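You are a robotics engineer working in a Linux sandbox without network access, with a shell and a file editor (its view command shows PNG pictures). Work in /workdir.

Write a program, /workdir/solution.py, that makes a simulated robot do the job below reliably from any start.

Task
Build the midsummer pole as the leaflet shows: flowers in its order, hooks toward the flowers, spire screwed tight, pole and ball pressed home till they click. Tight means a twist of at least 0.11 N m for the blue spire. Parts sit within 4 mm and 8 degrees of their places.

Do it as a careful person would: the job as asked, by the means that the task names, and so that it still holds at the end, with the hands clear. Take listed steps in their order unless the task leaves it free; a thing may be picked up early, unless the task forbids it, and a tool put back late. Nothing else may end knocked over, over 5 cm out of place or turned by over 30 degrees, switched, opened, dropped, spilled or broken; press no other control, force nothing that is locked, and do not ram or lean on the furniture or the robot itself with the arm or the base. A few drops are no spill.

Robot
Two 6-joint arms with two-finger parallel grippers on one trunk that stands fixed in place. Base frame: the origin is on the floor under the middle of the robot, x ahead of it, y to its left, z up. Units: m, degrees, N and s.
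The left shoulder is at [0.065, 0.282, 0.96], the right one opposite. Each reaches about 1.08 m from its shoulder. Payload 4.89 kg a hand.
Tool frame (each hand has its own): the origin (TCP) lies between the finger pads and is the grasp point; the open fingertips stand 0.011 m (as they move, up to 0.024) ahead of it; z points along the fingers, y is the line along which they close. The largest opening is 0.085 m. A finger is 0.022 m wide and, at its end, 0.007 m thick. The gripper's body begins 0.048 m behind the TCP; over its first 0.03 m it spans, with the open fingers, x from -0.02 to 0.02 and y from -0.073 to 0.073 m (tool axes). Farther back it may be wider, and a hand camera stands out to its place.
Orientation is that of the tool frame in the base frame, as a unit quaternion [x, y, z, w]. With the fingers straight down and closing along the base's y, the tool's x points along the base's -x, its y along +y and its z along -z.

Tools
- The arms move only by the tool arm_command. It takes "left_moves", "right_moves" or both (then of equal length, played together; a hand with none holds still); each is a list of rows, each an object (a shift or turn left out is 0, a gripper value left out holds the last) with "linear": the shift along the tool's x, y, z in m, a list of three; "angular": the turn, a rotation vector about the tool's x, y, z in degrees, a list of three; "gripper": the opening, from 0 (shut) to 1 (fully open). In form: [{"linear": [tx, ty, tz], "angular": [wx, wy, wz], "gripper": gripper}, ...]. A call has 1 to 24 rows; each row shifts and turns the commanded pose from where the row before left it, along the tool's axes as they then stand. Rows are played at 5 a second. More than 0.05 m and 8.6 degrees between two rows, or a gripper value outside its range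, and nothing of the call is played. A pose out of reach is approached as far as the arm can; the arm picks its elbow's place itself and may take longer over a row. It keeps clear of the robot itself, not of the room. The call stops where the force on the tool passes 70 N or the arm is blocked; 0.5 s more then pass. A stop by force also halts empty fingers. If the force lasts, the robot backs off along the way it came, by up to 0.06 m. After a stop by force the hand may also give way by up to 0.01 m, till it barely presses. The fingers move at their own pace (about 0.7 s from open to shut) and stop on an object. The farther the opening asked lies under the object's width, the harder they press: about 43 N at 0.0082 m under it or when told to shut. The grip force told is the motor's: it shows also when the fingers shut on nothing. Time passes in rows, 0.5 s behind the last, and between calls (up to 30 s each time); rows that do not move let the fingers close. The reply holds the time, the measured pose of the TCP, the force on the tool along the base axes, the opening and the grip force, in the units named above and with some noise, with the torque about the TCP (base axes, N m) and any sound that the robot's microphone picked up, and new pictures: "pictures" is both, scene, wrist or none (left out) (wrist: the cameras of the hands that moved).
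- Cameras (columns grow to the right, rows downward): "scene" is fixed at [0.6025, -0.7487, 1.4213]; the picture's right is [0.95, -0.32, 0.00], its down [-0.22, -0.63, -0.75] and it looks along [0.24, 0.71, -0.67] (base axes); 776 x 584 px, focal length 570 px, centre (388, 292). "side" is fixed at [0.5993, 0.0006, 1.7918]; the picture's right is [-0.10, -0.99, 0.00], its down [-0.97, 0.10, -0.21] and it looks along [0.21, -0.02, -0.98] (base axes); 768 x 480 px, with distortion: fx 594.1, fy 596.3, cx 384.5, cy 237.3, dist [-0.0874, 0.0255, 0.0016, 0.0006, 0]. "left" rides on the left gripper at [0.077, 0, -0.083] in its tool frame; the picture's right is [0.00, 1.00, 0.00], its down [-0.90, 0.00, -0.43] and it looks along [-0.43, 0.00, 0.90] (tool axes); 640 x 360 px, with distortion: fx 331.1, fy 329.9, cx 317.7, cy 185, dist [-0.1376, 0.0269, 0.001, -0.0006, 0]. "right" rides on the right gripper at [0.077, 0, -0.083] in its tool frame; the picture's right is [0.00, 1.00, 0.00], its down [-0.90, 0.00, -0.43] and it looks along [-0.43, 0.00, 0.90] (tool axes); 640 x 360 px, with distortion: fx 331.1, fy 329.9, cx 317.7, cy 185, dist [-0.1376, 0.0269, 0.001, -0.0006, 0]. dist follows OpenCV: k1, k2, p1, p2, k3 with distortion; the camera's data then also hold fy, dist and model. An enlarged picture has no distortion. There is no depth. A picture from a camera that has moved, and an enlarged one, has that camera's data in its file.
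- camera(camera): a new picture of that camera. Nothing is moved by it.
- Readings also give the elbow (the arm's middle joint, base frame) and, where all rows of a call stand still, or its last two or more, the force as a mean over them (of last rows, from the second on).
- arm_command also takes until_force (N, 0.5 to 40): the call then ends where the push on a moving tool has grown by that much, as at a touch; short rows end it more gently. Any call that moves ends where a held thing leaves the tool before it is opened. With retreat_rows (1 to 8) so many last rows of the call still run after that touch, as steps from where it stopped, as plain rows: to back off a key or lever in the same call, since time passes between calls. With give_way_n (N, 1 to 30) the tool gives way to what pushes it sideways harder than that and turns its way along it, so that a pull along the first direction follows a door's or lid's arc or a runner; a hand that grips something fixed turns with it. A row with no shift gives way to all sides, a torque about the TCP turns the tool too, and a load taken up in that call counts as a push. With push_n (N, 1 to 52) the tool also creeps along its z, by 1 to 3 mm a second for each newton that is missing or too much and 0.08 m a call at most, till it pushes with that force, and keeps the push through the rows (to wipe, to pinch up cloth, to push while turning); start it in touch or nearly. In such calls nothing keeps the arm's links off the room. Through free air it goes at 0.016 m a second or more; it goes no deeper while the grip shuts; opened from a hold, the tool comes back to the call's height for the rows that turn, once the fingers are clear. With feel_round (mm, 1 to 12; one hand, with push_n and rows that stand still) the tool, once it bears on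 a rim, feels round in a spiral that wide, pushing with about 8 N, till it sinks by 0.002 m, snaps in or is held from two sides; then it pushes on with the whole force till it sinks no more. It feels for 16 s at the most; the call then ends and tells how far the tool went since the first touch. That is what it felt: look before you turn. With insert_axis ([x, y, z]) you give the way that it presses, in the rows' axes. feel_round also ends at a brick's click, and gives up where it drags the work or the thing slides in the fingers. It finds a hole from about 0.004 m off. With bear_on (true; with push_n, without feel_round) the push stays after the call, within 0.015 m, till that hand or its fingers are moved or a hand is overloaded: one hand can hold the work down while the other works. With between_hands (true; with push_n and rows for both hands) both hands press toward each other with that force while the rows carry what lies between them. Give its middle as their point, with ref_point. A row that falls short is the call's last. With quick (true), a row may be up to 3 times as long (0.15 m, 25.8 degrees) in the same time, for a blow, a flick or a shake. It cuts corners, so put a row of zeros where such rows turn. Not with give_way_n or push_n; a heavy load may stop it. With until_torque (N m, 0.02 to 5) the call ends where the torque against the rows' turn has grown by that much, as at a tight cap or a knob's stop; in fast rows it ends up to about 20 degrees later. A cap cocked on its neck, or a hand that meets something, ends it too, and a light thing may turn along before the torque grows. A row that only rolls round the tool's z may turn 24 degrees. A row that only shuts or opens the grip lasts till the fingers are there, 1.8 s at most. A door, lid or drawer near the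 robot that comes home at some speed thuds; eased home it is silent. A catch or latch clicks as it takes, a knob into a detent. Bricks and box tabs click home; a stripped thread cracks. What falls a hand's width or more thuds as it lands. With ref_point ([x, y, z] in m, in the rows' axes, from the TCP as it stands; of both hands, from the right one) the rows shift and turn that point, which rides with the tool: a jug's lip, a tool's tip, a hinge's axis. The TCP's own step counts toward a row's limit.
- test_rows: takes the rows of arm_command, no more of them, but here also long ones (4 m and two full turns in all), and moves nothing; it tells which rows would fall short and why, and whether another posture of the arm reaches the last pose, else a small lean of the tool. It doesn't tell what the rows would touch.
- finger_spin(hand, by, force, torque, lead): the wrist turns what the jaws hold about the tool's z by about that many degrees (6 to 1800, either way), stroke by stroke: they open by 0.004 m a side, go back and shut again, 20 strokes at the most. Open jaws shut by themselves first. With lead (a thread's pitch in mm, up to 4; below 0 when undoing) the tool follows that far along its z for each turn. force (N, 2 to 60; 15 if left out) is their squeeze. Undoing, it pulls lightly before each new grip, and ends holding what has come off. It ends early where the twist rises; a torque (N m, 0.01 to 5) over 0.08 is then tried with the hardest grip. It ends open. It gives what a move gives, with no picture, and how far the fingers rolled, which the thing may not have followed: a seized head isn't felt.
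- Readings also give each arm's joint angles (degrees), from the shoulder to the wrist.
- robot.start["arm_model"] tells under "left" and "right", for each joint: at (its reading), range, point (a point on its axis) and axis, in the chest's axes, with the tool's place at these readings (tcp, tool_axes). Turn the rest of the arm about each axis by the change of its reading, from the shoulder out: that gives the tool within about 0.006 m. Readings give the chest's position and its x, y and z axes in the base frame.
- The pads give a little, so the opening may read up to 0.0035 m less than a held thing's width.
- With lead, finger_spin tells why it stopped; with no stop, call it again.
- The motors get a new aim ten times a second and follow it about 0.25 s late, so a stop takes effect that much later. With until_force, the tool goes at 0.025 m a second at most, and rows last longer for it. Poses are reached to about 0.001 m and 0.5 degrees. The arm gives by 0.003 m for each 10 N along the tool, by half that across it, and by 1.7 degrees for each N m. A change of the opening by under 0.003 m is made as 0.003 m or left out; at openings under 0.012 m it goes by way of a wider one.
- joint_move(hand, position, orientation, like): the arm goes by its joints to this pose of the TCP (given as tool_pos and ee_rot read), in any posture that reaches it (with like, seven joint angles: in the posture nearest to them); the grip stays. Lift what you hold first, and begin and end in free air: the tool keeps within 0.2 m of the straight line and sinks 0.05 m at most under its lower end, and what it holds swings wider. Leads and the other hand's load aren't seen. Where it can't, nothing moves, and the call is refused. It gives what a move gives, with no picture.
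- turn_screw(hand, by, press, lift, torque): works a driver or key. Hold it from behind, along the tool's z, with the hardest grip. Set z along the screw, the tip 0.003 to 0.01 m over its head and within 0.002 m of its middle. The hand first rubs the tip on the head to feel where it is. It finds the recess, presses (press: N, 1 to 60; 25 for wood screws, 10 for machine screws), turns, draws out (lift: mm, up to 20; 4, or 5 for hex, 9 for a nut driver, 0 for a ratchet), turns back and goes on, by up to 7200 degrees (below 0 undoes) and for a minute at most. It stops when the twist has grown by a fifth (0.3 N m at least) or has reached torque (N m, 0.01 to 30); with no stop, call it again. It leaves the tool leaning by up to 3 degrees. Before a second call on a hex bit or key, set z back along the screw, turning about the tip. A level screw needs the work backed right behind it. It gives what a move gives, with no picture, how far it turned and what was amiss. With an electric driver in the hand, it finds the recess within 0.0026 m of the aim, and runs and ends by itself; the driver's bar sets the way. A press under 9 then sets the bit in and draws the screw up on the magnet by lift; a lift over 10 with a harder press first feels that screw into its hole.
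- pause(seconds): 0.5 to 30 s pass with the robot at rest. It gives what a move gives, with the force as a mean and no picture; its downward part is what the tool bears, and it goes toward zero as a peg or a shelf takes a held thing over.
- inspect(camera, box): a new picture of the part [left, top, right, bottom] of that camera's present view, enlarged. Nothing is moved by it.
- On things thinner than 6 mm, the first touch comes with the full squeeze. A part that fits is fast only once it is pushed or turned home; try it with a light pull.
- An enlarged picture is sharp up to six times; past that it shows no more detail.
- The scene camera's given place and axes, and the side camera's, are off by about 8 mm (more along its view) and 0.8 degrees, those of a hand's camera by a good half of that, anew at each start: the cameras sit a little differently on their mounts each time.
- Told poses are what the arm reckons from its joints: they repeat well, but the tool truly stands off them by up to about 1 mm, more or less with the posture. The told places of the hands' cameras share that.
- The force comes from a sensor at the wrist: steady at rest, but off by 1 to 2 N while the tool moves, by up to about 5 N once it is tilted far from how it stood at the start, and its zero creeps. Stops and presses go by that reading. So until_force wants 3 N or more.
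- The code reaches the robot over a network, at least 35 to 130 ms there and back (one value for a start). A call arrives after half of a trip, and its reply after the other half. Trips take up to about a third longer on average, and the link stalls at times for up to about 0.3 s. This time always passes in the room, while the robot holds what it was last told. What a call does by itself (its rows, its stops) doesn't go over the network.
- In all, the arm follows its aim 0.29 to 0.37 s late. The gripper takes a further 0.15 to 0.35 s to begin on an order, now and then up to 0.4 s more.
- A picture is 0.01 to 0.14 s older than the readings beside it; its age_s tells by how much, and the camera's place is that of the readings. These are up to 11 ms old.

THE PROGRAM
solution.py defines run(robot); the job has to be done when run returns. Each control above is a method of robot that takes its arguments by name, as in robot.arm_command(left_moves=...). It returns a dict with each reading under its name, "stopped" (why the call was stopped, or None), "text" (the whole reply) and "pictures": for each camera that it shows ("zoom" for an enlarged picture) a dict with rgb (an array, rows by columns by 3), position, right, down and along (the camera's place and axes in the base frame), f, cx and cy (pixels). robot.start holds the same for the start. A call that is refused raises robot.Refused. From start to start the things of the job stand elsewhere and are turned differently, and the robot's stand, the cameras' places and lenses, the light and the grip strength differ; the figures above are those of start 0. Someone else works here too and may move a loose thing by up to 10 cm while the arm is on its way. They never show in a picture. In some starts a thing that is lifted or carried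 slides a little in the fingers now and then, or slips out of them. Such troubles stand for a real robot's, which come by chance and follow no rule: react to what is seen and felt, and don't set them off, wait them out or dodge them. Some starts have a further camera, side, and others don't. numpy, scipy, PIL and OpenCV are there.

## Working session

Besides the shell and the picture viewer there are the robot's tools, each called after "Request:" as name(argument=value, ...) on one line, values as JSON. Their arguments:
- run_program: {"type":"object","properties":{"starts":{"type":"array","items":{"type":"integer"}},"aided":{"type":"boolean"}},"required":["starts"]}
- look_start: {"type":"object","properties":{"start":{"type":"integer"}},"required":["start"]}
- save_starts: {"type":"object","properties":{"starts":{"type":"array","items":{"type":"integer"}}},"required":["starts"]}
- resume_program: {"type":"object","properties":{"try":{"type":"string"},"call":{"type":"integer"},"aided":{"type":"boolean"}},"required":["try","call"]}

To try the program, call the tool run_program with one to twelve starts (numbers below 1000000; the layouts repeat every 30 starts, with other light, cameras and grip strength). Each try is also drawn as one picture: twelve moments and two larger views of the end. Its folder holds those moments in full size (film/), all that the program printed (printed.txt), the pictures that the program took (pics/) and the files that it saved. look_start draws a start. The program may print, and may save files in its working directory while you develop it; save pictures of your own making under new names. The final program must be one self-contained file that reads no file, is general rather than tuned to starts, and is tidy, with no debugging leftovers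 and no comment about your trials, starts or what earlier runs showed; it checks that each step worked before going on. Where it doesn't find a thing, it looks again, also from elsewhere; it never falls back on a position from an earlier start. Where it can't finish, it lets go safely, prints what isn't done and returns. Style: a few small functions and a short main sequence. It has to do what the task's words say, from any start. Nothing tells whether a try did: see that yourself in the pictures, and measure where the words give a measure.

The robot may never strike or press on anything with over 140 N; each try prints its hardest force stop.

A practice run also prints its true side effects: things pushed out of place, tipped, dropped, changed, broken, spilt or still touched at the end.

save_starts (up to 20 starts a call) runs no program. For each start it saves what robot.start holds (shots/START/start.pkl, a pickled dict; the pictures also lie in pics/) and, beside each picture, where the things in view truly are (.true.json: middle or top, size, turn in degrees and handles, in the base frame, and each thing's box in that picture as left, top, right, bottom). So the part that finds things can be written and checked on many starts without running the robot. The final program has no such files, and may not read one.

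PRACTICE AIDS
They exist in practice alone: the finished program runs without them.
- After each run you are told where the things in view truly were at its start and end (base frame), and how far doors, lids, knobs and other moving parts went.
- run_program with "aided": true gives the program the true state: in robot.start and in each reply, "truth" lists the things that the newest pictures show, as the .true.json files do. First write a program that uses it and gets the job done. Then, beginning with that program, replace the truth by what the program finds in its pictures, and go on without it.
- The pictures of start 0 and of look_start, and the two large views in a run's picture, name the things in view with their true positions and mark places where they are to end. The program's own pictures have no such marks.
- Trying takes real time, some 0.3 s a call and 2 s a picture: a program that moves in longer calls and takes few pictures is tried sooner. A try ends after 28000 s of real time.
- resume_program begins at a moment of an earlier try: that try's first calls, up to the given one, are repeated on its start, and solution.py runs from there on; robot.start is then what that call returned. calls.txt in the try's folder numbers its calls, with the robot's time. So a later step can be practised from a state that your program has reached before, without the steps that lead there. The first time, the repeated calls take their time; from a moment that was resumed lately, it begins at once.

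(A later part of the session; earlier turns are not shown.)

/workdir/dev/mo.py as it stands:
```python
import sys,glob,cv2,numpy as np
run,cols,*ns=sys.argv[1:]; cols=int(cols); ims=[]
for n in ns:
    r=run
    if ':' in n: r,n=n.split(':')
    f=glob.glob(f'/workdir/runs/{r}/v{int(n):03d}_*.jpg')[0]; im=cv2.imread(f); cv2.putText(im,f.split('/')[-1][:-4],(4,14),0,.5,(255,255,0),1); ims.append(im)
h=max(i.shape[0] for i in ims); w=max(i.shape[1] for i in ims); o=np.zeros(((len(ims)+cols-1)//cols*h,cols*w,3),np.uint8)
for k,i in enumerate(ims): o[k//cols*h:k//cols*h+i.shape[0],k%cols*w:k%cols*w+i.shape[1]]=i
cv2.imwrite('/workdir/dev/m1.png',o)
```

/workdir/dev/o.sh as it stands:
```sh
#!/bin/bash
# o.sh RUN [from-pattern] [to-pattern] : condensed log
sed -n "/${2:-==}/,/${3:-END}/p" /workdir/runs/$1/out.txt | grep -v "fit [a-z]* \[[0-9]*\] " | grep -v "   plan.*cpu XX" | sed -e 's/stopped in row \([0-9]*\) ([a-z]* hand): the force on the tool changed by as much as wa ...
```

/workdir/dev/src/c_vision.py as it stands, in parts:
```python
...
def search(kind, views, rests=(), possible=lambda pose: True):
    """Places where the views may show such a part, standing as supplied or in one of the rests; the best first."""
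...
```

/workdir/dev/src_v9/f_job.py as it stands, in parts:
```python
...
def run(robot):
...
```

```bash
cd /workdir; dev/o.sh 036_start28 "== short bar" "not seen" | grep -v -E "stock|look<" | sed -e 's/ F=\[[^]]*\]//' -e 's/ T=\[[^]]*\]//' | cut -c1-260; grep -A12 "not seen" runs/036_start28/out.txt | head -24 | cut -c1-250
```

```text
== short bar after call 253 t=525.9
 plan right c20 w22/36 88/35^ > 180/35^ stopover [ 740. -280. 740.] up1.0 yaw 90 cpu 10.9
 254 t=542.9 r travel<approach n=24 p=[ 837.2 -328. 852.9] o=36.0 right joints allow a turn about the tool's z of: [100.0, -240.0]
 255 t=544.4 r travel<approach n=4 p=[ 835.6 -337.6 816.4] o=36.0 right joints allow a turn about the tool's z of: [100.0, -250.0]
 rest [256] [ 0.6 0.3 -0. ] [-0. -0. 0.2] 0.88 [227]
 plan right c20 w22/36 88/35^ > 180/35^ stopover [ 740. -280. 740.] up1.0 yaw 90 cpu 11.1
 257 t=557.0 r grasp<fetch n=3 p=[ 837. -336.7 815.4] o=36.0 right joints allow a turn about the tool's z of: [100.0, -250.0]
 258 t=560.3 r grasp<fetch n=3 p=[ 838.4 -302.3 766.7] o=36.0 right joints allow a turn about the tool's z of: [90.0, -250.0]
 259 t=561.6 r set_fingers<grasp n=1 p=[ 838.4 -302.3 766.8] o=22.0 right joints allow a turn about the tool's z of: [90.0, -250.0]
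 260 t=563.1 r withdraw<fetch n=4 p=[ 838.3 -302.1 811.3] o=22.0 right joints allow a turn about the tool's z of: [90.0, -250.0]
 261 t=567.9 r travel<put_down n=20 p=[ 768.6 -280.5 806.9] o=22.0 right joints allow a turn about the tool's z of: [170.0, -170.0]
 262 t=571.6 r put_down<fetch n=15 p=[ 767.8 -280.6 767. ] o=22.0 right joints allow a turn about the tool's z of: [170.0, -170.0] FSTOP15
 263 t=572.9 r set_fingers<let_go n=1 p=[ 767.3 -280.5 766.8] o=32.0 right joints allow a turn about the tool's z of: [170.0, -170.0]
 264 t=574.2 r let_go<put_down n=3 p=[ 801.9 -280.9 816.4] o=32.0 right joints allow a turn about the tool's z of: [170.0, -170.0]
 plan left c8 w22/36 -0/45^ > -69/45^ cpu 0.1
 265 t=577.7 r travel<approach n=13 p=[ 580.1 -358.4 1059.9] o=32.0 right joints allow a turn about the tool's z of: [200.0, -140.0]
 266 t=584.6 l travel<approach n=24 p=[567.1 -27. 995.9] o=36.0 left joints allow a turn about the tool's z of: [230.0, -110.0]
 267 t=588.7 l travel<approach n=24 p=[ 526. -200.9 865.8] o=36.0 left hand out of reach, approached as far as the arm can: row 17 (row 17: joint 6 at its end (1 i
 268 t=589.7 l travel<approach n=8 p=[ 527.8 -201.6 863.4] o=36.0 left hand out of reach, approached as far as the arm can: row 1 (row 1: joint 6 at its end (1 
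 rest [269] [ 2.4 -1.8 -0. ] [-0. -0. -0.2] 0.60 [73]
 plan left c8 w22/36 -0/45^ > -69/45^ cpu 0.1
 270 t=591.0 l grasp<fetch n=11 p=[ 533.1 -203.3 862.3] o=36.0 left hand out of reach, approached as far as the arm can: row 2 (row 2: joint 6 at its end (1 is 
 271 t=592.2 l grasp<fetch n=11 p=[ 539.7 -203.5 859.7] o=36.0 left hand out of reach, approached as far as the arm can: row 2 (row 2: joint 6 at its end (1 is a
 272 t=593.7 l set_fingers<let_go n=1 p=[ 539.7 -203.4 859.6] o=32.0 left joints allow a turn about the tool's z of: [350.0, 0.0]
 273 t=595.1 l let_go<grasp n=3 p=[ 518.3 -182.5 911.6] o=32.0 left joints allow a turn about the tool's z of: [350.0, 0.0]
! mishap: the fingers missed the short bar
 find short bar
 274 t=601.4 l travel<look n=24 p=[ 672.3 190. 1010. ] o=32.0 left joints allow a turn about the tool's z of: [190.0, -160.0]
 275 t=604.9 l travel<look n=14 p=[ 732.8 336.5 1048.8] o=32.0 left joints allow a turn about the tool's z of: [120.0, -220.0]
 277 t=607.8 l travel<look n=10 p=[ 818.1 228.8 1042. ] o=32.0 left joints allow a turn about the tool's z of: [180.0, -170.0]
 279 t=609.8 l travel<look n=6 p=[ 720.6 160.3 1080.4] o=32.0 left joints allow a turn about the tool's z of: [180.0, -160.0]
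 281 t=612.1 r travel<look n=7 p=[ 732.8 -417.7 1048.8] o=32.0 right joints allow a turn about the tool's z of: [230.0, -110.0]
 283 t=614.9 r travel<look n=10 p=[ 818.6 -310.8 1042.7] o=32.0 right joints allow a turn about the tool's z of: [170.0, -170.0]
 285 t=617.0 r travel<look n=6 p=[ 720.9 -240.4 1080.9] o=32.0 right joints allow a turn about the tool's z of: [170.0, -170.0]
 search [276, 278, 280, 282, 284, 286] cpu 14 [ 741.2 -280.6 747. ] up1.00 0.86| [ 741.2 -280.6 747. ] up1.00 0.86| [ 741.2 -280.6 747. ] up1.00 0.86| [ 741.2 -280.6 747. ] up1.00 0.86| [ 740.7 -280.6
 287 t=640.3 r travel<look n=14 p=[ 700.7 -339.2 862.9] o=32.0 right joints allow a turn about the tool's z of: [240.0, -110.0]
 289 t=643.9 r travel<look n=14 p=[ 724.7 -280.7 882.1] o=32.0 right joints allow a turn about the tool's z of: [170.0, -170.0]
 291 t=647.0 r travel<look n=11 p=[ 697.8 -236.8 868.6] o=32.0 right joints allow a turn about the tool's z of: [120.0, -220.0]
 search [288, 290, 292] cpu 7 [ 741.1 -280.5 747. ] up1.00 0.71| [ 741.1 -280.5 747. ] up1.00 0.71| [ 741.1 -280.5 747. ] up1.00 0.71| [ 741.1 -280.5 747. ] up1.00 0.71| [ 741.1 -280.5 747. ] up-1.00 
 found short bar [ 741.4 -280.4 746.4] axis [0.0, -0.01, 1.0]
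 plan left c9 w22/36 1/45^ > -69/45^ cpu 0.1
 293 t=659.4 r travel<approach n=15 p=[ 580.3 -360.3 1060.8] o=32.0 right joints allow a turn about the tool's z of: [200.0, -140.0]
 294 t=665.5 l travel<approach n=24 p=[ 477.2 -157.3 886.5] o=36.0 left joints allow a turn about the tool's z of: [100.0, -240.0]
 295 t=669.0 l travel<approach n=14 p=[ 667.9 -282.7 808.3] o=36.0 left joints allow a turn about the tool's z of: [30.0, -310.0]
 rest [296] [ 1.8 -0.7 0. ] [-0. -0. -0.] 0.84 [209]
 plan left c9 w22/36 1/45^ > -69/45^ cpu 0.1
 297 t=670.5 l grasp<fetch n=3 p=[ 670.1 -282.5 808.1] o=36.0 left joints allow a turn about the tool's z of: [30.0, -310.0]
 298 t=673.9 l grasp<fetch n=4 p=[ 711.7 -281.1 765.3] o=36.0 left joints allow a turn about the tool's z of: [30.0, -310.0]
 299 t=675.4 l set_fingers<grasp n=1 p=[ 711.4 -281.9 766.1] o=22.0 left joints allow a turn about the tool's z of: [30.0, -310.0]
 300 t=676.9 l withdraw<fetch n=4 p=[ 712.2 -281.1 809.8] o=22.0 left joints allow a turn about the tool's z of: [30.0, -310.0]
 301 t=678.2 r travel<align n=3 p=[ 579.4 -359.8 1059.7] o=32.0 right joints allow a turn about the tool's z of: [200.0, -140.0]
 302 t=684.7 l travel<align n=24 p=[ 562.6 -235.3 881.4] o=22.0 left hand out of reach, approached as far as the arm can: row 17 (row 17: the arm would meet the o
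 303 t=685.6 l travel<align n=24 p=[ 562.6 -235.4 881.1] o=22.0 left hand out of reach, approached as far as the arm can: row 1 (row 1: the arm would meet the othe
 304 t=686.5 l travel<align n=12 p=[ 561.7 -234.7 881.2] o=22.0 left hand out of reach, approached as far as the arm can: row 1 (row 1: the arm would meet the othe
 305 t=688.9 r travel<watch n=8 p=[ 650.9 -199.1 1170.1] o=32.0 right joints allow a turn about the tool's z of: [190.0, -150.0]
 reg [306, 307] [ 1.1 1. -0. ] [-0. 0. 0.] 0.77 [ 0 275] drift [0. 0.1]
 measure vs seat [-331.4 -168.3 -114.3] [ -0.1 -1.5 122.1] | vs guess [ 1.3 0.3 -2.1] [ 0.7 -1.3 -0. ] held 0.82 [150 0]
 308 t=691.2 l lower<mount n=24 p=[ 573.4 -226. 885.7] o=22.0 left hand out of reach, approached as far as the arm can: row 6 (row 6: joint 3 at its end (1 is at 
 309 t=692.1 l lower<mount n=24 p=[ 573.1 -225.3 886.1] o=22.0 left hand out of reach, approached as far as the arm can: row 1 (row 1: joint 3 at its end (1 is at 
 310 t=693.0 l lower<mount n=1 p=[ 573.1 -225.3 886.1] o=22.0 left joints allow a turn about the tool's z of: [110.0, -230.0]
 311 t=698.5 l lower<mount n=24 p=[ 571.8 -224.4 902.1] o=22.0 left joints allow a turn about the tool's z of: [110.0, -230.0]
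 312 t=704.0 l lower<mount n=24 p=[ 571.8 -224.4 902.1] o=22.0 left joints allow a turn about the tool's z of: [110.0, -230.0]
 313 t=709.6 l lower<mount n=24 p=[ 571.8 -224.4 902.1] o=22.0 left joints allow a turn about the tool's z of: [110.0, -230.0]
 314 t=710.7 l lower<mount n=2 p=[ 571.8 -224.4 902.1] o=22.0 left joints allow a turn about the tool's z of: [110.0, -230.0]
 315 t=712.0 l set_fingers<let_go n=1 p=[ 571.8 -224.4 902.1] o=32.0 left joints allow a turn about the tool's z of: [110.0, -230.0] heard: thud
 316 t=712.9 l let_go<mount n=4 p=[ 571.8 -224.4 902.1] o=32.0 left hand out of reach, approached as far as the arm can: row 1 (row 1: the arm would meet the oth
 317 t=718.7 l travel<watch n=24 p=[ 581.4 360.2 1060.1] o=32.0 left joints allow a turn about the tool's z of: [140.0, -200.0]
 318 t=719.6 l travel<watch n=1 p=[ 581.1 360. 1060. ] o=32.0 left joints allow a turn about the tool's z of: [140.0, -200.0]
 319 t=721.1 r travel<watch n=4 p=[ 709.7 -166.9 1143.2] o=32.0 right joints allow a turn about the tool's z of: [190.0, -150.0]
 reg [320, 321] [-0.6 -0.6 0. ] [ 0. -0. -0.] 0.77 [151 212] drift [0.6 0.3]
! mishap: the short bar is not seen
! mishap: the short bar is not seen
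   plan left c6 w22/36 -69/45^ > -69/45^  cpu 0.1
  322 t=727.1 l travel<approach n=24 p=[ 854.2   62.3 1039.1] F=[ 0.6 -0.1 -0.3] T=[-0.06, 0.07, -0.01] o=36.0 left joints allow a turn about the tool's z of: [280.0, -70.0]
  323 t=729.2 l travel<approach n=7 p=[ 886.6   28.  1036.3] F=[ 1.1 -0.1 -0.6] T=[-0.09, 0.1, -0.05] o=36.0 left joints allow a turn about the tool's z of: [300.0, -40.0]
    rest [324] [ 1.3 -2.1  0. ] [-0.  -0.  -0.8] 0.18 [47]
  find short bar
  325 t=735.0 l travel<look n=24 p=[ 700.   280.  1045.2] F=[1.2 0.1 0.6] T=[-0.01, 0.16, -0.03] o=36.0 left joints allow a turn about the tool's z of: [160.0, -190.0]
  326 t=737.8 l travel<look n=10 p=[ 731.4  336.1 1047.4] F=[0.2 0.2 0.9] T=[-0.03, 0.05, -0.02] o=36.0 left joints allow a turn about the tool's z of: [120.0, -220.0]
  328 t=740.6 l travel<look n=10 p=[ 818.1  229.1 1042.7] F=[0.3 0.3 0.9] T=[-0.05, 0.08, -0.02] o=36.0 left joints allow a turn about the tool's z of: [180.0, -170.0]
  330 t=742.7 l travel<look n=6 p=[ 721.1  159.7 1079.8] F=[0.9 1.1 0.3] T=[-0.15, 0.14, 0.01] o=36.0 left joints allow a turn about the tool's z of: [180.0, -160.0]
  332 t=745.5 r travel<look n=10 p=[ 732.6 -417.5 1048.6] F=[0.2 0.8 0.8] T=[-0.13, 0.05, -0.02] o=32.0 right joints allow a turn about the tool's z of: [230.0, -110.0]
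  334 t=748.4 r travel<look n=10 p=[ 818.  -310.3 1043.1] F=[0.3 0.5 0.3] T=[-0.09, 0.04, -0.02] o=32.0 right joints allow a turn about the tool's z of: [170.0, -170.0]
  336 t=750.4 r travel<look n=6 p=[ 721.3 -240.1 1080.1] F=[0.9 0.6 0.2] T=[-0.06, 0.13, -0.02] o=32.0 right joints allow a turn about the tool's z of: [170.0, -170.0]
```

```bash
cd /workdir; sed -n '/== ball/,/END/p' runs/036_start29/out.txt | sed -e 's/ T=\[[^]]*\]//' -e 's/stopped in row \([0-9]*\) ([a-z]* hand): the force on the tool changed by as much as was asked/FSTOP\1/' -e 's/  */ /g' | cut -c1-230; grep -B3 -A1 'was stopped on its way' runs/036_start29/out.txt | cut -c1-260
```

```text
== ball after call 384 t=789.2
 plan right c-1 w25.4/39.4 15/35 > 17/35 cpu 0.6
 385 t=792.6 r travel<approach n=9 p=[614.9 -79.9 816.9] F=[ 0.7 -0.7 2.5] o=40.5 right joints allow a turn about the tool's z of: [170.0, -180.0]
 rest [386] [-0.5 -0.1 0. ] [-0. 0. -0.] 0.80 [55]
 plan right c-1 w25.4/39.4 15/35 > 17/35 cpu 0.6
 387 t=794.5 r grasp<fetch n=3 p=[614.4 -79. 815.7] F=[ 0.6 -0.3 2.4] o=40.5 right joints allow a turn about the tool's z of: [170.0, -180.0]
 388 t=797.7 r grasp<fetch n=3 p=[647. -70.5 766.9] F=[ 0.2 -0.6 2.7] o=40.5 right joints allow a turn about the tool's z of: [170.0, -180.0]
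 389 t=799.1 r set_fingers<grasp n=1 p=[646.9 -70.5 766.9] F=[ 0.5 -0.2 2.4] o=25.7 right joints allow a turn about the tool's z of: [170.0, -180.0]
 390 t=800.6 r withdraw<fetch n=4 p=[646.9 -70.4 812.2] F=[ 0.6 -0.2 1.6] o=25.7 right joints allow a turn about the tool's z of: [170.0, -180.0]
 391 t=803.7 r travel<align n=21 p=[ 801.5 -65. 1061.8] F=[ 0.8 -0.5 2.7] o=0.0 right joints allow a turn about the tool's z of: [170.0, -170.0] heard: thud stopped in row 13 (right hand): the held thing left the tool
! mishap: the right arm was stopped on its way
 392 t=805.1 r set_fingers<let_go n=1 p=[ 801.7 -65. 1061.3] F=[ 0.7 -0.5 1.6] o=35.9 right joints allow a turn about the tool's z of: [170.0, -170.0]
 393 t=806.6 r let_go<install n=4 p=[ 768.5 -74.4 1110.9] F=[1.2 0.1 2.3] o=35.9 right joints allow a turn about the tool's z of: [170.0, -170.0]
 find ball
 394 t=808.6 l travel<look n=7 p=[ 734.6 335.8 1048.7] F=[-0.1 0.6 0.8] o=36.5 left joints allow a turn about the tool's z of: [120.0, -220.0]
 396 t=811.4 l travel<look n=10 p=[ 819.4 230.5 1044.8] F=[0. 0.2 0.5] o=36.5 left joints allow a turn about the tool's z of: [180.0, -170.0]
 398 t=813.3 l travel<look n=6 p=[ 723.7 160.3 1080.4] F=[-1.1 0.6 0.9] o=36.5 left joints allow a turn about the tool's z of: [180.0, -160.0]
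 400 t=816.7 r travel<look n=13 p=[ 733.8 -415.1 1049. ] F=[1.1 0.4 0.8] o=35.9 right joints allow a turn about the tool's z of: [230.0, -110.0]
 402 t=819.7 r travel<look n=11 p=[ 819.9 -309.9 1044. ] F=[1. 0.8 0.7] o=35.9 right joints allow a turn about the tool's z of: [170.0, -170.0]
 404 t=821.6 r travel<look n=6 p=[ 722.9 -238.3 1080.1] F=[ 1.2 1. -0.2] o=35.9 right joints allow a turn about the tool's z of: [170.0, -180.0]
 stock rack [866.8 283.2 740. ] 166 [81, 55, 17, 7]
 stock rack [ 956. -339.6 740. ] 173 [81, 62, 35, 35]
 stock rack [693.6 245.2 740. ] 12 [62, 38, 38, 36]
 stock ball [718.2 -84.1 740. ] 0 [79]
 stock large left wreath [671.5 351.2 746. ] 11 [74, 73, 50, 49]
 stock large right wreath [686.6 280.7 746. ] 12 [74, 73, 50, 49]
 stock small left wreath [701.5 210.2 746. ] 11 [77, 76, 57, 53]
 stock small right wreath [716.2 139.5 746. ] 12 [77, 76, 57, 53]
 search [395, 397, 399, 401, 403, 405] cpu 5 [718.9 -83.7 752.2] up-0.82 0.83| [718.9 -83.6 752.2] up-0.82 0.82| [718.2 -84.1 754.1] up1.00 0.80| [718.2 -84.1 754.1] up1.00 0.80| [718.3 -84.6 752.2] up-0.82 0.80|
 406 t=834.1 r travel<look n=14 p=[ 677.2 -140.2 868.6] F=[1. 0.1 2.1] o=35.9 right joints allow a turn about the tool's z of: [220.0, -130.0]
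 408 t=837.7 r travel<look n=14 p=[704.2 -83.4 887.2] F=[0.8 0.8 0.2] o=35.9 right joints allow a turn about the tool's z of: [150.0, -190.0]
 410 t=840.6 r travel<look n=11 p=[676.9 -40.5 875.5] F=[1.1 0.6 0.7] o=35.9 right joints allow a turn about the tool's z of: [100.0, -240.0]
 search [407, 409, 411] cpu 4 [719.4 -83.6 752.6] up-0.50 0.77| [719.2 -83.5 752.6] up-0.50 0.75| [719.1 -83.5 752.6] up-0.50 0.68| [719.2 -83.6 752.6] up-0.50 0.64| [719. -83.5 752.5] up0.31 0.61|
 found ball [719.1 -83.5 753. ] axis [0.75, 0.26, -0.61]
 plan right c21 w25.4/39.4 -132/8^ > 60/48 stopover [683.3 -51.6 748.2] up0.3 yaw 60 cpu 150.4
 412 t=874.5 r travel<approach n=16 p=[726.5 -75.6 829.5] F=[0.8 1.3 0.1] o=40.0 right joints allow a turn about the tool's z of: [170.0, -170.0]
 rest [413] [-0.4 -0.4 -0. ] [-0. 0. -0.2] 0.83 [55]
 plan right c20 w25.4/39.4 -132/8^ > 60/48 stopover [683.3 -51.6 748.2] up0.3 yaw 60 cpu 151.8
 414 t=905.8 r grasp<fetch n=3 p=[726.6 -75.6 829.4] F=[ 1.3 1.2 -0.1] o=40.0 right joints allow a turn about the tool's z of: [170.0, -170.0]
 415 t=909.0 r grasp<fetch n=3 p=[720.1 -81.9 770.2] F=[1.5 1.3 0.1] o=40.0 right joints allow a turn about the tool's z of: [170.0, -170.0]
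 416 t=910.5 r set_fingers<grasp n=1 p=[720.3 -82.8 770.1] F=[ 1.5 1.2 -0.3] o=25.1 right joints allow a turn about the tool's z of: [170.0, -170.0]
 417 t=911.9 r withdraw<fetch n=4 p=[720.2 -82.6 815.3] F=[ 1.7 0.8 -0.2] o=25.1 right joints allow a turn about the tool's z of: [170.0, -170.0]
 418 t=915.6 r travel<put_down n=15 p=[684. -51.2 804.3] F=[ 0.7 -1.3 2.4] o=25.1 right joints allow a turn about the tool's z of: [210.0, -130.0]
 419 t=919.3 r put_down<fetch n=15 p=[683.9 -50.4 764.3] F=[ 0.8 -0.9 3.8] o=25.1 right joints allow a turn about the tool's z of: [210.0, -130.0] FSTOP15
 420 t=920.5 r set_fingers<let_go n=1 p=[683.9 -50.4 764.3] F=[ 0.7 -0.9 3.5] o=35.6 right joints allow a turn about the tool's z of: [210.0, -130.0]
 421 t=921.9 r let_go<put_down n=4 p=[661.6 -89.9 804.8] F=[ 1. -0.6 2.8] o=35.6 right joints allow a turn about the tool's z of: [220.0, -130.0]
 plan right c1 w25.4/39.4 -120/30^ > 17/42 cpu 0.2
 422 t=924.8 l travel<approach n=10 p=[ 580.4 359.9 1059.6] F=[ 0.3 -0.2 -0.5] o=36.5 left joints allow a turn about the tool's z of: [140.0, -200.0]
 423 t=928.9 r travel<approach n=17 p=[708.6 -6.6 818. ] F=[ 1.2 1.3 -1.4] o=39.7 right joints allow a turn about the tool's z of: [200.0, -140.0]
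 rest [424] [ 7.5 2.8 -0. ] [-0. -0. 21.5] 0.58 [39]
 plan right c0 w25.4/39.4 -99/37^ > 17/35 cpu 0.2
 plan right c0 w25.4/39.4 -99/37^ > 17/35 cpu 0.2
 425 t=931.3 r travel<approach n=6 p=[700.4 9.1 812.5] F=[ 0.8 1.9 -1.4] o=39.7 right joints allow a turn about the tool's z of: [210.0, -130.0]
 rest [426] [-3.9 0.8 -0. ] [ 0. -0. -17.6] 0.67 [45]
 plan right c1 w25.4/39.4 -116/30^ > 17/42 cpu 0.2
 plan right c1 w25.4/39.4 -116/30^ > 17/42 cpu 0.2
 427 t=933.5 r travel<approach n=5 p=[709.1 -1.7 818.5] F=[ 1.5 2.3 -1. ] o=39.7 right joints allow a turn about the tool's z of: [200.0, -140.0]
 rest [428] [-0.1 0.5 -0. ] [ 0. 0. -2.4] 0.67 [45]
 plan right c1 w25.4/39.4 -119/30^ > 17/42 cpu 0.2
 429 t=935.0 r grasp<fetch n=3 p=[711.1 -2.4 818.1] F=[ 1.5 2.1 -1.6] o=39.7 right joints allow a turn about the tool's z of: [200.0, -140.0]
 430 t=938.3 r grasp<fetch n=4 p=[696.6 -28.5 766.2] F=[ 1.5 2. -0.9] o=39.7 right joints allow a turn about the tool's z of: [200.0, -140.0]
 431 t=939.7 r set_fingers<grasp n=1 p=[696.8 -28.2 766.6] F=[1.6 1.9 1.8] o=25.1 right joints allow a turn about the tool's z of: [200.0, -140.0]
 432 t=941.2 r withdraw<fetch n=4 p=[696.6 -28.2 810.3] F=[ 2.1 2.1 -1.9] o=25.1 right joints allow a turn about the tool's z of: [200.0, -140.0]
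 433 t=945.7 r travel<align n=19 p=[ 879.2 -63.5 1078. ] F=[ 0.2 -0.4 2.6] o=25.1 right joints allow a turn about the tool's z of: [170.0, -170.0]
 434 t=949.2 l travel<watch n=14 p=[ 854.5 127. 1160.3] F=[-0.3 2.4 -0.2] o=36.5 left joints allow a turn about the tool's z of: [90.0, -250.0]
 reg [435, 436] [-0.1 0.1 -0. ] [ 0. 0. -0.] 0.79 [64 59] drift [0.3 0.4]
 measure vs seat [ 0.9 -0.5 33.9] [-0.2 0.2 0.1] | vs guess [ 0.5 -0.8 -0.2] [-0.2 0.3 0. ] held 0.31 [19 13]
 437 t=951.1 r lower<mount n=3 p=[ 878.3 -63.4 1059.5] F=[ 0.7 -0.6 2.5] o=25.1 right joints allow a turn about the tool's z of: [170.0, -170.0]
 438 t=952.9 r lower<mount n=13 p=[ 877.8 -63.4 1056.9] F=[ 0.3 -0.9 3.3] o=25.1 right joints allow a turn about the tool's z of: [170.0, -170.0] FSTOP6
 439 t=964.4 r lower<mount n=3 p=[ 884.9 -63.4 1047.6] F=[0.9 0.1 3.6] o=25.1 right joints allow a turn about the tool's z of: [170.0, -170.0] the right tool went since the first touch: [0.0068, 0.0002, -0.009] stopped in row 3 (r
 440 t=967.8 r click<mount n=16 p=[ 884.6 -63.3 1046.8] F=[ 0. -1. 3.6] o=25.1 right joints allow a turn about the tool's z of: [170.0, -170.0] FSTOP14
 441 t=971.9 r click<mount n=16 p=[ 884.2 -63.5 1046.6] F=[ 0.3 -0.1 5.6] o=25.1 right joints allow a turn about the tool's z of: [170.0, -170.0] FSTOP16
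 442 t=975.7 r click<mount n=16 p=[ 883.5 -63.3 1046.6] F=[ 2.8 0.1 29.6] o=25.1 right joints allow a turn about the tool's z of: [170.0, -170.0]
! mishap: the ball did not click
 443 t=977.7 r withdraw<install n=3 p=[ 886.1 -63.5 1051.2] F=[ 1.6 -2.2 -0.8] o=25.1 right joints allow a turn about the tool's z of: [170.0, -170.0] FSTOP3
 444 t=979.0 r travel<align n=3 p=[ 877. -62.1 1081.5] F=[ 0.4 -0.3 2.6] o=25.1 right joints allow a turn about the tool's z of: [170.0, -170.0]
 reg [445, 446] [ 3.9 -4. -0. ] [0. 0. 0.] 0.82 [70 61] drift [0.4 0.4]
 measure vs seat [-4.2 4.5 33.6] [-0.1 0.1 -0.2] | vs guess [ 0.9 -0.4 -3.9] [-0. 0. 0.] held 0.30 [23 6]
 447 t=980.5 r travel<align n=3 p=[ 882.2 -67.2 1079. ] F=[ 0. -0.4 2.6] o=25.1 right joints allow a turn about the tool's z of: [170.0, -170.0]
 reg [448, 449] [-0.2 -0. -0. ] [-0. 0. 0.] 0.81 [70 59] drift [0.5 0.5]
 measure vs seat [-0.1 -0.2 36.1] [-0.2 0.5 0.2] | vs guess [-1.2 0.2 5. ] [-0.1 0.3 -0. ] held 0.33 [16 19]
 450 t=982.0 r travel<align n=3 p=[ 882.1 -67.1 1076.8] F=[ 0.8 -0.3 2.9] o=25.1 right joints allow a turn about the tool's z of: [170.0, -170.0]
 reg [451, 452] [ 0.1 0. -0. ] [-0. 0. 0.] 0.82 [71 58] drift [0.5 0.5]
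 measure vs seat [-0.1 -0.2 34.1] [ 0.6 -0. -0.2] | vs guess [-0.1 -0.2 0.1] [ 0.2 -0. -0. ] held 0.31 [11 21]
 453 t=983.8 r lower<mount n=3 p=[ 882. -66.9 1058. ] F=[ 0.4 -0.5 2.6] o=25.1 right joints allow a turn about the tool's z of: [170.0, -170.0]
 454 t=985.6 r lower<mount n=13 p=[ 881.7 -66.5 1055.7] F=[ 0.1 -0.9 3.6] o=25.1 right joints allow a turn about the tool's z of: [170.0, -170.0] FSTOP6
 455 t=998.2 r lower<mount n=3 p=[ 886.9 -67.1 1047.6] F=[ 0.2 -0.2 2.9] o=25.1 right joints allow a turn about the tool's z of: [170.0, -170.0] the right tool went since the first touch: [0.0054, -0.0006, -0.0083] stopped in row 
 456 t=1001.6 r click<mount n=16 p=[ 886.7 -66.8 1046.4] F=[-0.9 0. 3.9] o=25.1 right joints allow a turn about the tool's z of: [170.0, -170.0] FSTOP14
 457 t=1005.7 r click<mount n=16 p=[ 886.6 -66.8 1046.2] F=[-0.9 -0.9 4.8] o=25.1 right joints allow a turn about the tool's z of: [170.0, -170.0] FSTOP16
 458 t=1009.5 r click<mount n=16 p=[ 885.9 -67.2 1045.8] F=[ 0.8 -0.3 27.7] o=25.1 right joints allow a turn about the tool's z of: [170.0, -170.0]
! mishap: the ball did not click
 459 t=1011.4 r withdraw<install n=3 p=[ 888.1 -67.1 1047.5] F=[ 2.9 -1. 3.6] o=25.1 right joints allow a turn about the tool's z of: [170.0, -170.0] FSTOP2
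 460 t=1012.6 r travel<align n=3 p=[ 881.4 -66.5 1076.1] F=[ 0.8 -0.8 2.4] o=25.1 right joints allow a turn about the tool's z of: [170.0, -170.0]
 reg [461, 462] [ 7.7 0.1 -0. ] [-0. 0. -0.] 0.83 [68 62] drift [0.5 0.6]
 measure vs seat [-9.2 1.3 33.8] [-0.4 1. -0.2] | vs guess [-0.5 1.3 0.4] [-0.3 0.8 0. ] held 0.44 [24 21]
 463 t=1014.1 r travel<align n=3 p=[ 890.6 -68.5 1076.4] F=[ 0.1 -0.2 2.3] o=25.1 right joints allow a turn about the tool's z of: [170.0, -170.0]
 reg [464, 465] [-0.1 0.1 -0. ] [ 0. 0. -0.] 0.80 [69 58] drift [0.6 0.5]
 measure vs seat [ 0. -0.4 34.6] [-0.8 0.9 0.3] | vs guess [-0.5 0.3 0.3] [-0.6 1. 0. ] held 0.40 [23 16]
 466 t=1016.0 r lower<mount n=3 p=[ 889.6 -67.7 1056. ] F=[ 0.5 -0.2 3.1] o=25.1 right joints allow a turn about the tool's z of: [170.0, -170.0]
 467 t=1017.7 r lower<mount n=12 p=[ 889.7 -67.8 1054.1] F=[0.3 0. 3.6] o=25.1 right joints allow a turn about the tool's z of: [170.0, -170.0] FSTOP6
 468 t=1029.4 r lower<mount n=3 p=[ 892.5 -67.3 1045.4] F=[0.5 0.2 3.9] o=25.1 right joints allow a turn about the tool's z of: [170.0, -170.0] the right tool went since the first touch: [0.003, 0.0004, -0.009] stopped in row 3 (r
 469 t=1033.0 r click<mount n=16 p=[ 891.8 -67.4 1044.2] F=[-0.6 -0.5 6.8] o=25.1 right joints allow a turn about the tool's z of: [170.0, -170.0] FSTOP15
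 470 t=1036.9 r click<mount n=16 p=[ 891.1 -67.4 1042.1] F=[-1. -1. 26.1] o=25.1 right joints allow a turn about the tool's z of: [170.0, -170.0]
 471 t=1040.7 r click<mount n=16 p=[ 891. -66.8 1029.7] F=[ 0.3 -1.1 32.4] o=25.1 right joints allow a turn about the tool's z of: [170.0, -170.0] heard: snap
 472 t=1042.8 r set_fingers<let_go n=1 p=[ 891.1 -66.9 1029.7] F=[ 0. -0.9 3.2] o=35.1 right joints allow a turn about the tool's z of: [170.0, -170.0]
 473 t=1044.3 r let_go<mount n=4 p=[ 852. -80. 1053.6] F=[ 0.9 -0.5 2.7] o=35.6 right joints allow a turn about the tool's z of: [170.0, -170.0]
 474 t=1047.7 l travel<stand_back n=14 p=[ 579.5 359.3 1059.9] F=[-0.1 0.3 -0.1] o=36.5 left joints allow a turn about the tool's z of: [140.0, -200.0]
 475 t=1051.4 r travel<stand_back n=15 p=[ 580.6 -360.5 1060.2] F=[1.6 0.7 1.7] o=35.1 right joints allow a turn about the tool's z of: [200.0, -140.0]
END t=1051.4 real=1980
  389 t=799.1 r set_fingers<grasp n=1 p=[646.9 -70.5 766.9] F=[ 0.5 -0.2  2.4] T=[-0.06, 0.29, 0.08] o=25.7 right joints allow a turn about the tool's z of: [170.0, -180.0]
  390 t=800.6 r withdraw<fetch n=4 p=[646.9 -70.4 812.2] F=[ 0.6 -0.2  1.6] T=[-0.05, 0.25, 0.06] o=25.7 right joints allow a turn about the tool's z of: [170.0, -180.0]
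  391 t=803.7 r travel<align n=21 p=[ 801.5  -65.  1061.8] F=[ 0.8 -0.5  2.7] T=[-0.04, 0.34, 0.11] o=0.0 right joints allow a turn about the tool's z of: [170.0, -170.0] heard: thud stopped in row 13 (right hand): the held thing left the tool
! mishap: the right arm was stopped on its way
  392 t=805.1 r set_fingers<let_go n=1 p=[ 801.7  -65.  1061.3] F=[ 0.7 -0.5  1.6] T=[-0.02, 0.26, 0.11] o=35.9 right joints allow a turn about the tool's z of: [170.0, -170.0]
```

```bash
cd /workdir; cat > dev/feel.py <<'EOF'
import glob,re,sys,collections
cnt=collections.Counter(); feel=collections.defaultdict(list)
for f in sorted(sum((glob.glob(f'/workdir/runs/{p}_*/out.txt') for p in sys.argv[1:]),[])):
    part=None; last=''; run=f.split('/')[-2]; meas=''
    for l in open(f):
        if l.startswith('=='): part=l[3:].split(' after')[0].split()[-1]; cnt[part]+=1
        if 'measure vs' in l and 'held' in l: meas=l.split('vs guess')[1].split(']')[0].strip()+'] '+l.split('held')[1].strip()
        if 'first touch' in l and 'lower<' in l:
            w=re.search(r'touch: \[(.*?)\]',l)[1]; feel[part].append(f"{run[1:3]}/{run.split('start')[1]} {[round(float(x)*1000) for x in w.split(',')]}"+(' '+re.sub(' +',' ',meas) if part in('ball',) else ''))
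for p in cnt: print(p,cnt[p],len(feel[p]),'; '.join(feel[p][-14:]))
EOF
python dev/feel.py '02[6-9]' '03[0-2]' 036; grep -H "out of reach" runs/02[7-9]_*/out.txt runs/03[0-2]_*/out.txt | sed -e 's/ p=.*o=//' -e 's/runs.//' -e 's/.out.txt//' -e 's/hand out of reach, approached as far as the arm can//' | awk '{k=$1; if(!(k in s)){s[k]=1; print}}' | cut -c1-200; for f in runs/03[0-2]_*/out.txt; do sed -n '/== ball/,/== large/p' $f | grep -m1 'measure vs' | sed -e 's/.*guess//' -e 's/  */ /g' -e 's/\] \[[^]]*\] held/]/'; done | tr '\n' ';'
```

```text
flower 373 4 26/15 [-2, -1, -18]; 26/15 [-2, 0, -18]; 29/49 [0, 2, -18]; 30/38 [2, 2, -18]
birch 104 2 26/10 [-2, 1, -18]; 26/3 [0, 2, -18]
pole 58 5 27/1 [2, 0, 0]; 29/44 [0, 0, 0]; 30/32 [1, 2, 0]; 31/32 [-2, -2, -1]; 32/34 [0, 0, -15]
bar 110 9 26/19 [0, 0, -9]; 26/3 [5, 0, 0]; 26/8 [-2, 1, -72]; 26/8 [0, 1, -11]; 28/10 [-2, 1, -69]; 28/7 [2, 0, -10]; 29/41 [-2, -1, -11]; 30/47 [0, 0, -10]; 31/35 [-2, 1, -73]
sleeve 56 1 28/7 [4, 1, 0]
spire 53 17 26/8 [-1, 1, -9]; 27/0 [-3, 1, -9]; 27/5 [-2, 1, -10]; 28/6 [-2, 0, -9]; 28/7 [2, -2, -9]; 28/9 [-2, 0, -9]; 29/39 [-2, 1, -10]; 30/36 [-2, 0, -9]; 30/37 [-1, 0, -9]; 31/38 [-2, 1, -9]; 32/34 [-2, 0, -9]; 32/39 [-3, 1, -10]; 32/41 [-2, 0, -9]; 32/48 [8, 4, 0]
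ball 40 4 26/16 [0, 0, -8] [-2.2 1.4 0.2] 0.47 [43 12]; 36/29 [7, 0, -9] [ 0.5 -0.8 -0.2] 0.31 [19 13]; 36/29 [5, -1, -8] [-0.1 -0.2 0.1] 0.31 [11 21]; 36/29 [3, 0, -9] [-0.5 0.3 0.3] 0.40 [23 16]
wreath 153 0 
027_start1:  190 t=414.8 r travel<approach n=1947.3 right : row 18 (row 18: joint 3 at its end (1 is at the shoulder); short by 0.029 m and 1.0 degrees
027_start11:  338 t=742.1 l travel<look n=2235.6 left : row 21 (row 21: joint 3 at its end (1 is at the shoulder); short by 0.035 m and 0.0 degrees)
027_start9:  415 t=981.3 l travel<look n=2235.9 left : row 21 (row 21: joint 3 at its end (1 is at the shoulder); short by 0.043 m and 1.0 degrees)
028_start9:  422 t=913.1 l travel<look n=2285.0 left : row 19 (row 19: joint 3 at its end (1 is at the shoulder); short by 0.012 m and 1.0 degrees)
030_start32:  50 t=105.1 l fetch<mount n=726.0 left : row 7 (row 7: joint 3 at its end (1 is at the shoulder); short by 0.001 m and 8.0 degrees)
030_start35:  123 t=342.9 r travel<look n=2285.3 right : row 18 (row 18: joint 3 at its end (1 is at the shoulder); short by 0.006 m and 0.0 degrees
030_start38:  255 t=549.3 l travel<look n=1146.8 left : row 7 (row 7: joint 3 at its end (1 is at the shoulder); short by 0.013 m and 4.0 degrees)
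031_start32:  50 t=116.1 l fetch<mount n=1226.0 left : row 11 (row 11: joint 3 at its end (1 is at the shoulder); short by 0.002 m and 5.0 degrees)
031_start34:  84 t=183.9 l fetch<mount n=1225.2 left : row 5 (row 5: joint 3 at its end (1 is at the shoulder); short by 0.001 m and 6.0 degrees)
031_start38:  209 t=463.1 l travel<look n=2247.2 left : row 19 (row 19: joint 3 at its end (1 is at the shoulder); short by 0.037 m and 2.0 degrees)
032_start44:  310 t=686.8 l travel<look n=1136.3 left : row 5 (row 5: joint 3 at its end (1 is at the shoulder); short by 0.011 m and 4.0 degrees)
 [ 2.2 -0.6 0.2] 0.54 [42 15]; [-0.2 -1. -0.2] 0.45 [46 8]; [0.2 1.6 0.2] 0.62 [53 9]; [ 1.2 0.9 -0.5] 0.52 [46 14]; [0.6 0.1 0.3] 0.44 [41 8]; [-1. -0.7 0.1] 0.55 [43 19]; [ 0.6 -0.6 0.2] 0.55 [37 26]; [ 1.3 -0.6 0.4] 0.53 [41 15]; [ 0.4 0.5 -0.1] 0.53 [50 11]; [0.3 0.4 0.5] 0.63 [50 24]; [-0.6 -0.4 0.5] 0.56 [37 26]; [-0. 0.2 0.1] 0.59 [42 15]; [-0.2 -0.1 -0. ] 0.47 [47 4]; [ 1.2 0.4 -0. ] 0.56 [42 20]; [-0.3 0.1 -0.3] 0.51 [41 18]; [-0.6 -0.5 1. ] 0.46 [38 13]; [-0.9 0.7 0.8] 0.51 [51 8]; [-1. -1.6 1.2] 0.57 [48 19]; [-1.2 -0.5 0.6] 0.54 [44 13];
```

```bash
cd /workdir; python dev/mo.py 036_start29 3 424 428 435 436 446 397; cat dev/tv.py | head -30
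```

```text
import pickle,glob,sys,time,json,os
src=''.join(open(f).read() for f in sorted(glob.glob('/workdir/dev/src/[a-y]_*.py')))
exec(compile(src,'sol','exec'))
np.set_printoptions(precision=2,suppress=True,linewidth=200)
def yaw_of(P): return np.degrees(np.arctan2(-P[0,1],P[1,1]))
def undist(pic):
    if 'dist' not in pic: return pic
    K=np.array([[pic['f'],0,pic['cx']],[0,pic.get('fy',pic['f']),pic['cy']],[0,0,1.]]); K2=K.copy(); K2[1,1]=K2[0,0]
    q={k:v for k,v in pic.items() if k not in('dist','fy')}; q['rgb']=cv2.undistort(pic['rgb'],K,np.array(pic['dist'],float),None,K2); return q
def draw(im,shape,pose,view,col=(255,0,255)):
    for c,p,n in outline(shape,pose,view):
        for u in view.project(p,pose): cv2.circle(im,tuple(np.int32(u*16).tolist()),8,col,-1,cv2.LINE_AA,4)
    return im
def mont(ims,cols,f='/workdir/dev/m1.png'):
    h=max(i.shape[0] for i in ims); w=max(i.shape[1] for i in ims); R=(len(ims)+cols-1)//cols
    o=np.zeros((R*h,cols*w,3),np.uint8)
    for k,i in enumerate(ims): o[k//cols*h:k//cols*h+i.shape[0],k%cols*w:k%cols*w+i.shape[1]]=i
    cv2.imwrite(f,o[...,::-1])
def things(s):
    out=[]
    for f in glob.glob(f'/workdir/shots/{s}/pics/*.true.json'):
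        T=json.load(open(f)); T=T if isinstance(T,list) else T.get('things',T)
        out+=[t for t in T if not any(t['name']==o['name'] and t['centre']==o['centre'] for o in out)]
    return out
class Run:
    def __init__(s,name):
        s.dir=f'/workdir/runs/{name}'; s.rec=pickle.load(open(s.dir+'/rec.pkl','rb')) if os.path.exists(s.dir+'/rec.pkl') else []
        ns=sorted(int(os.path.basename(f)[1:4]) for f in glob.glob(s.dir+'/v*.jpg')); s.file=dict(zip(ns,sorted(glob.glob(s.dir+'/pics/*_zoom.png'))[-len(ns):]))
    def view(s,m):
        rgb=np.ascontiguousarray(cv2.imread(s.file[m['n']])[...,::-1]); v=View(dict(m['pic'],rgb=rgb),np.eye(4),m['grey'],m['distance']); v.pose=m['pose']; v.im=rgb; v.n=m['n']; return v
```

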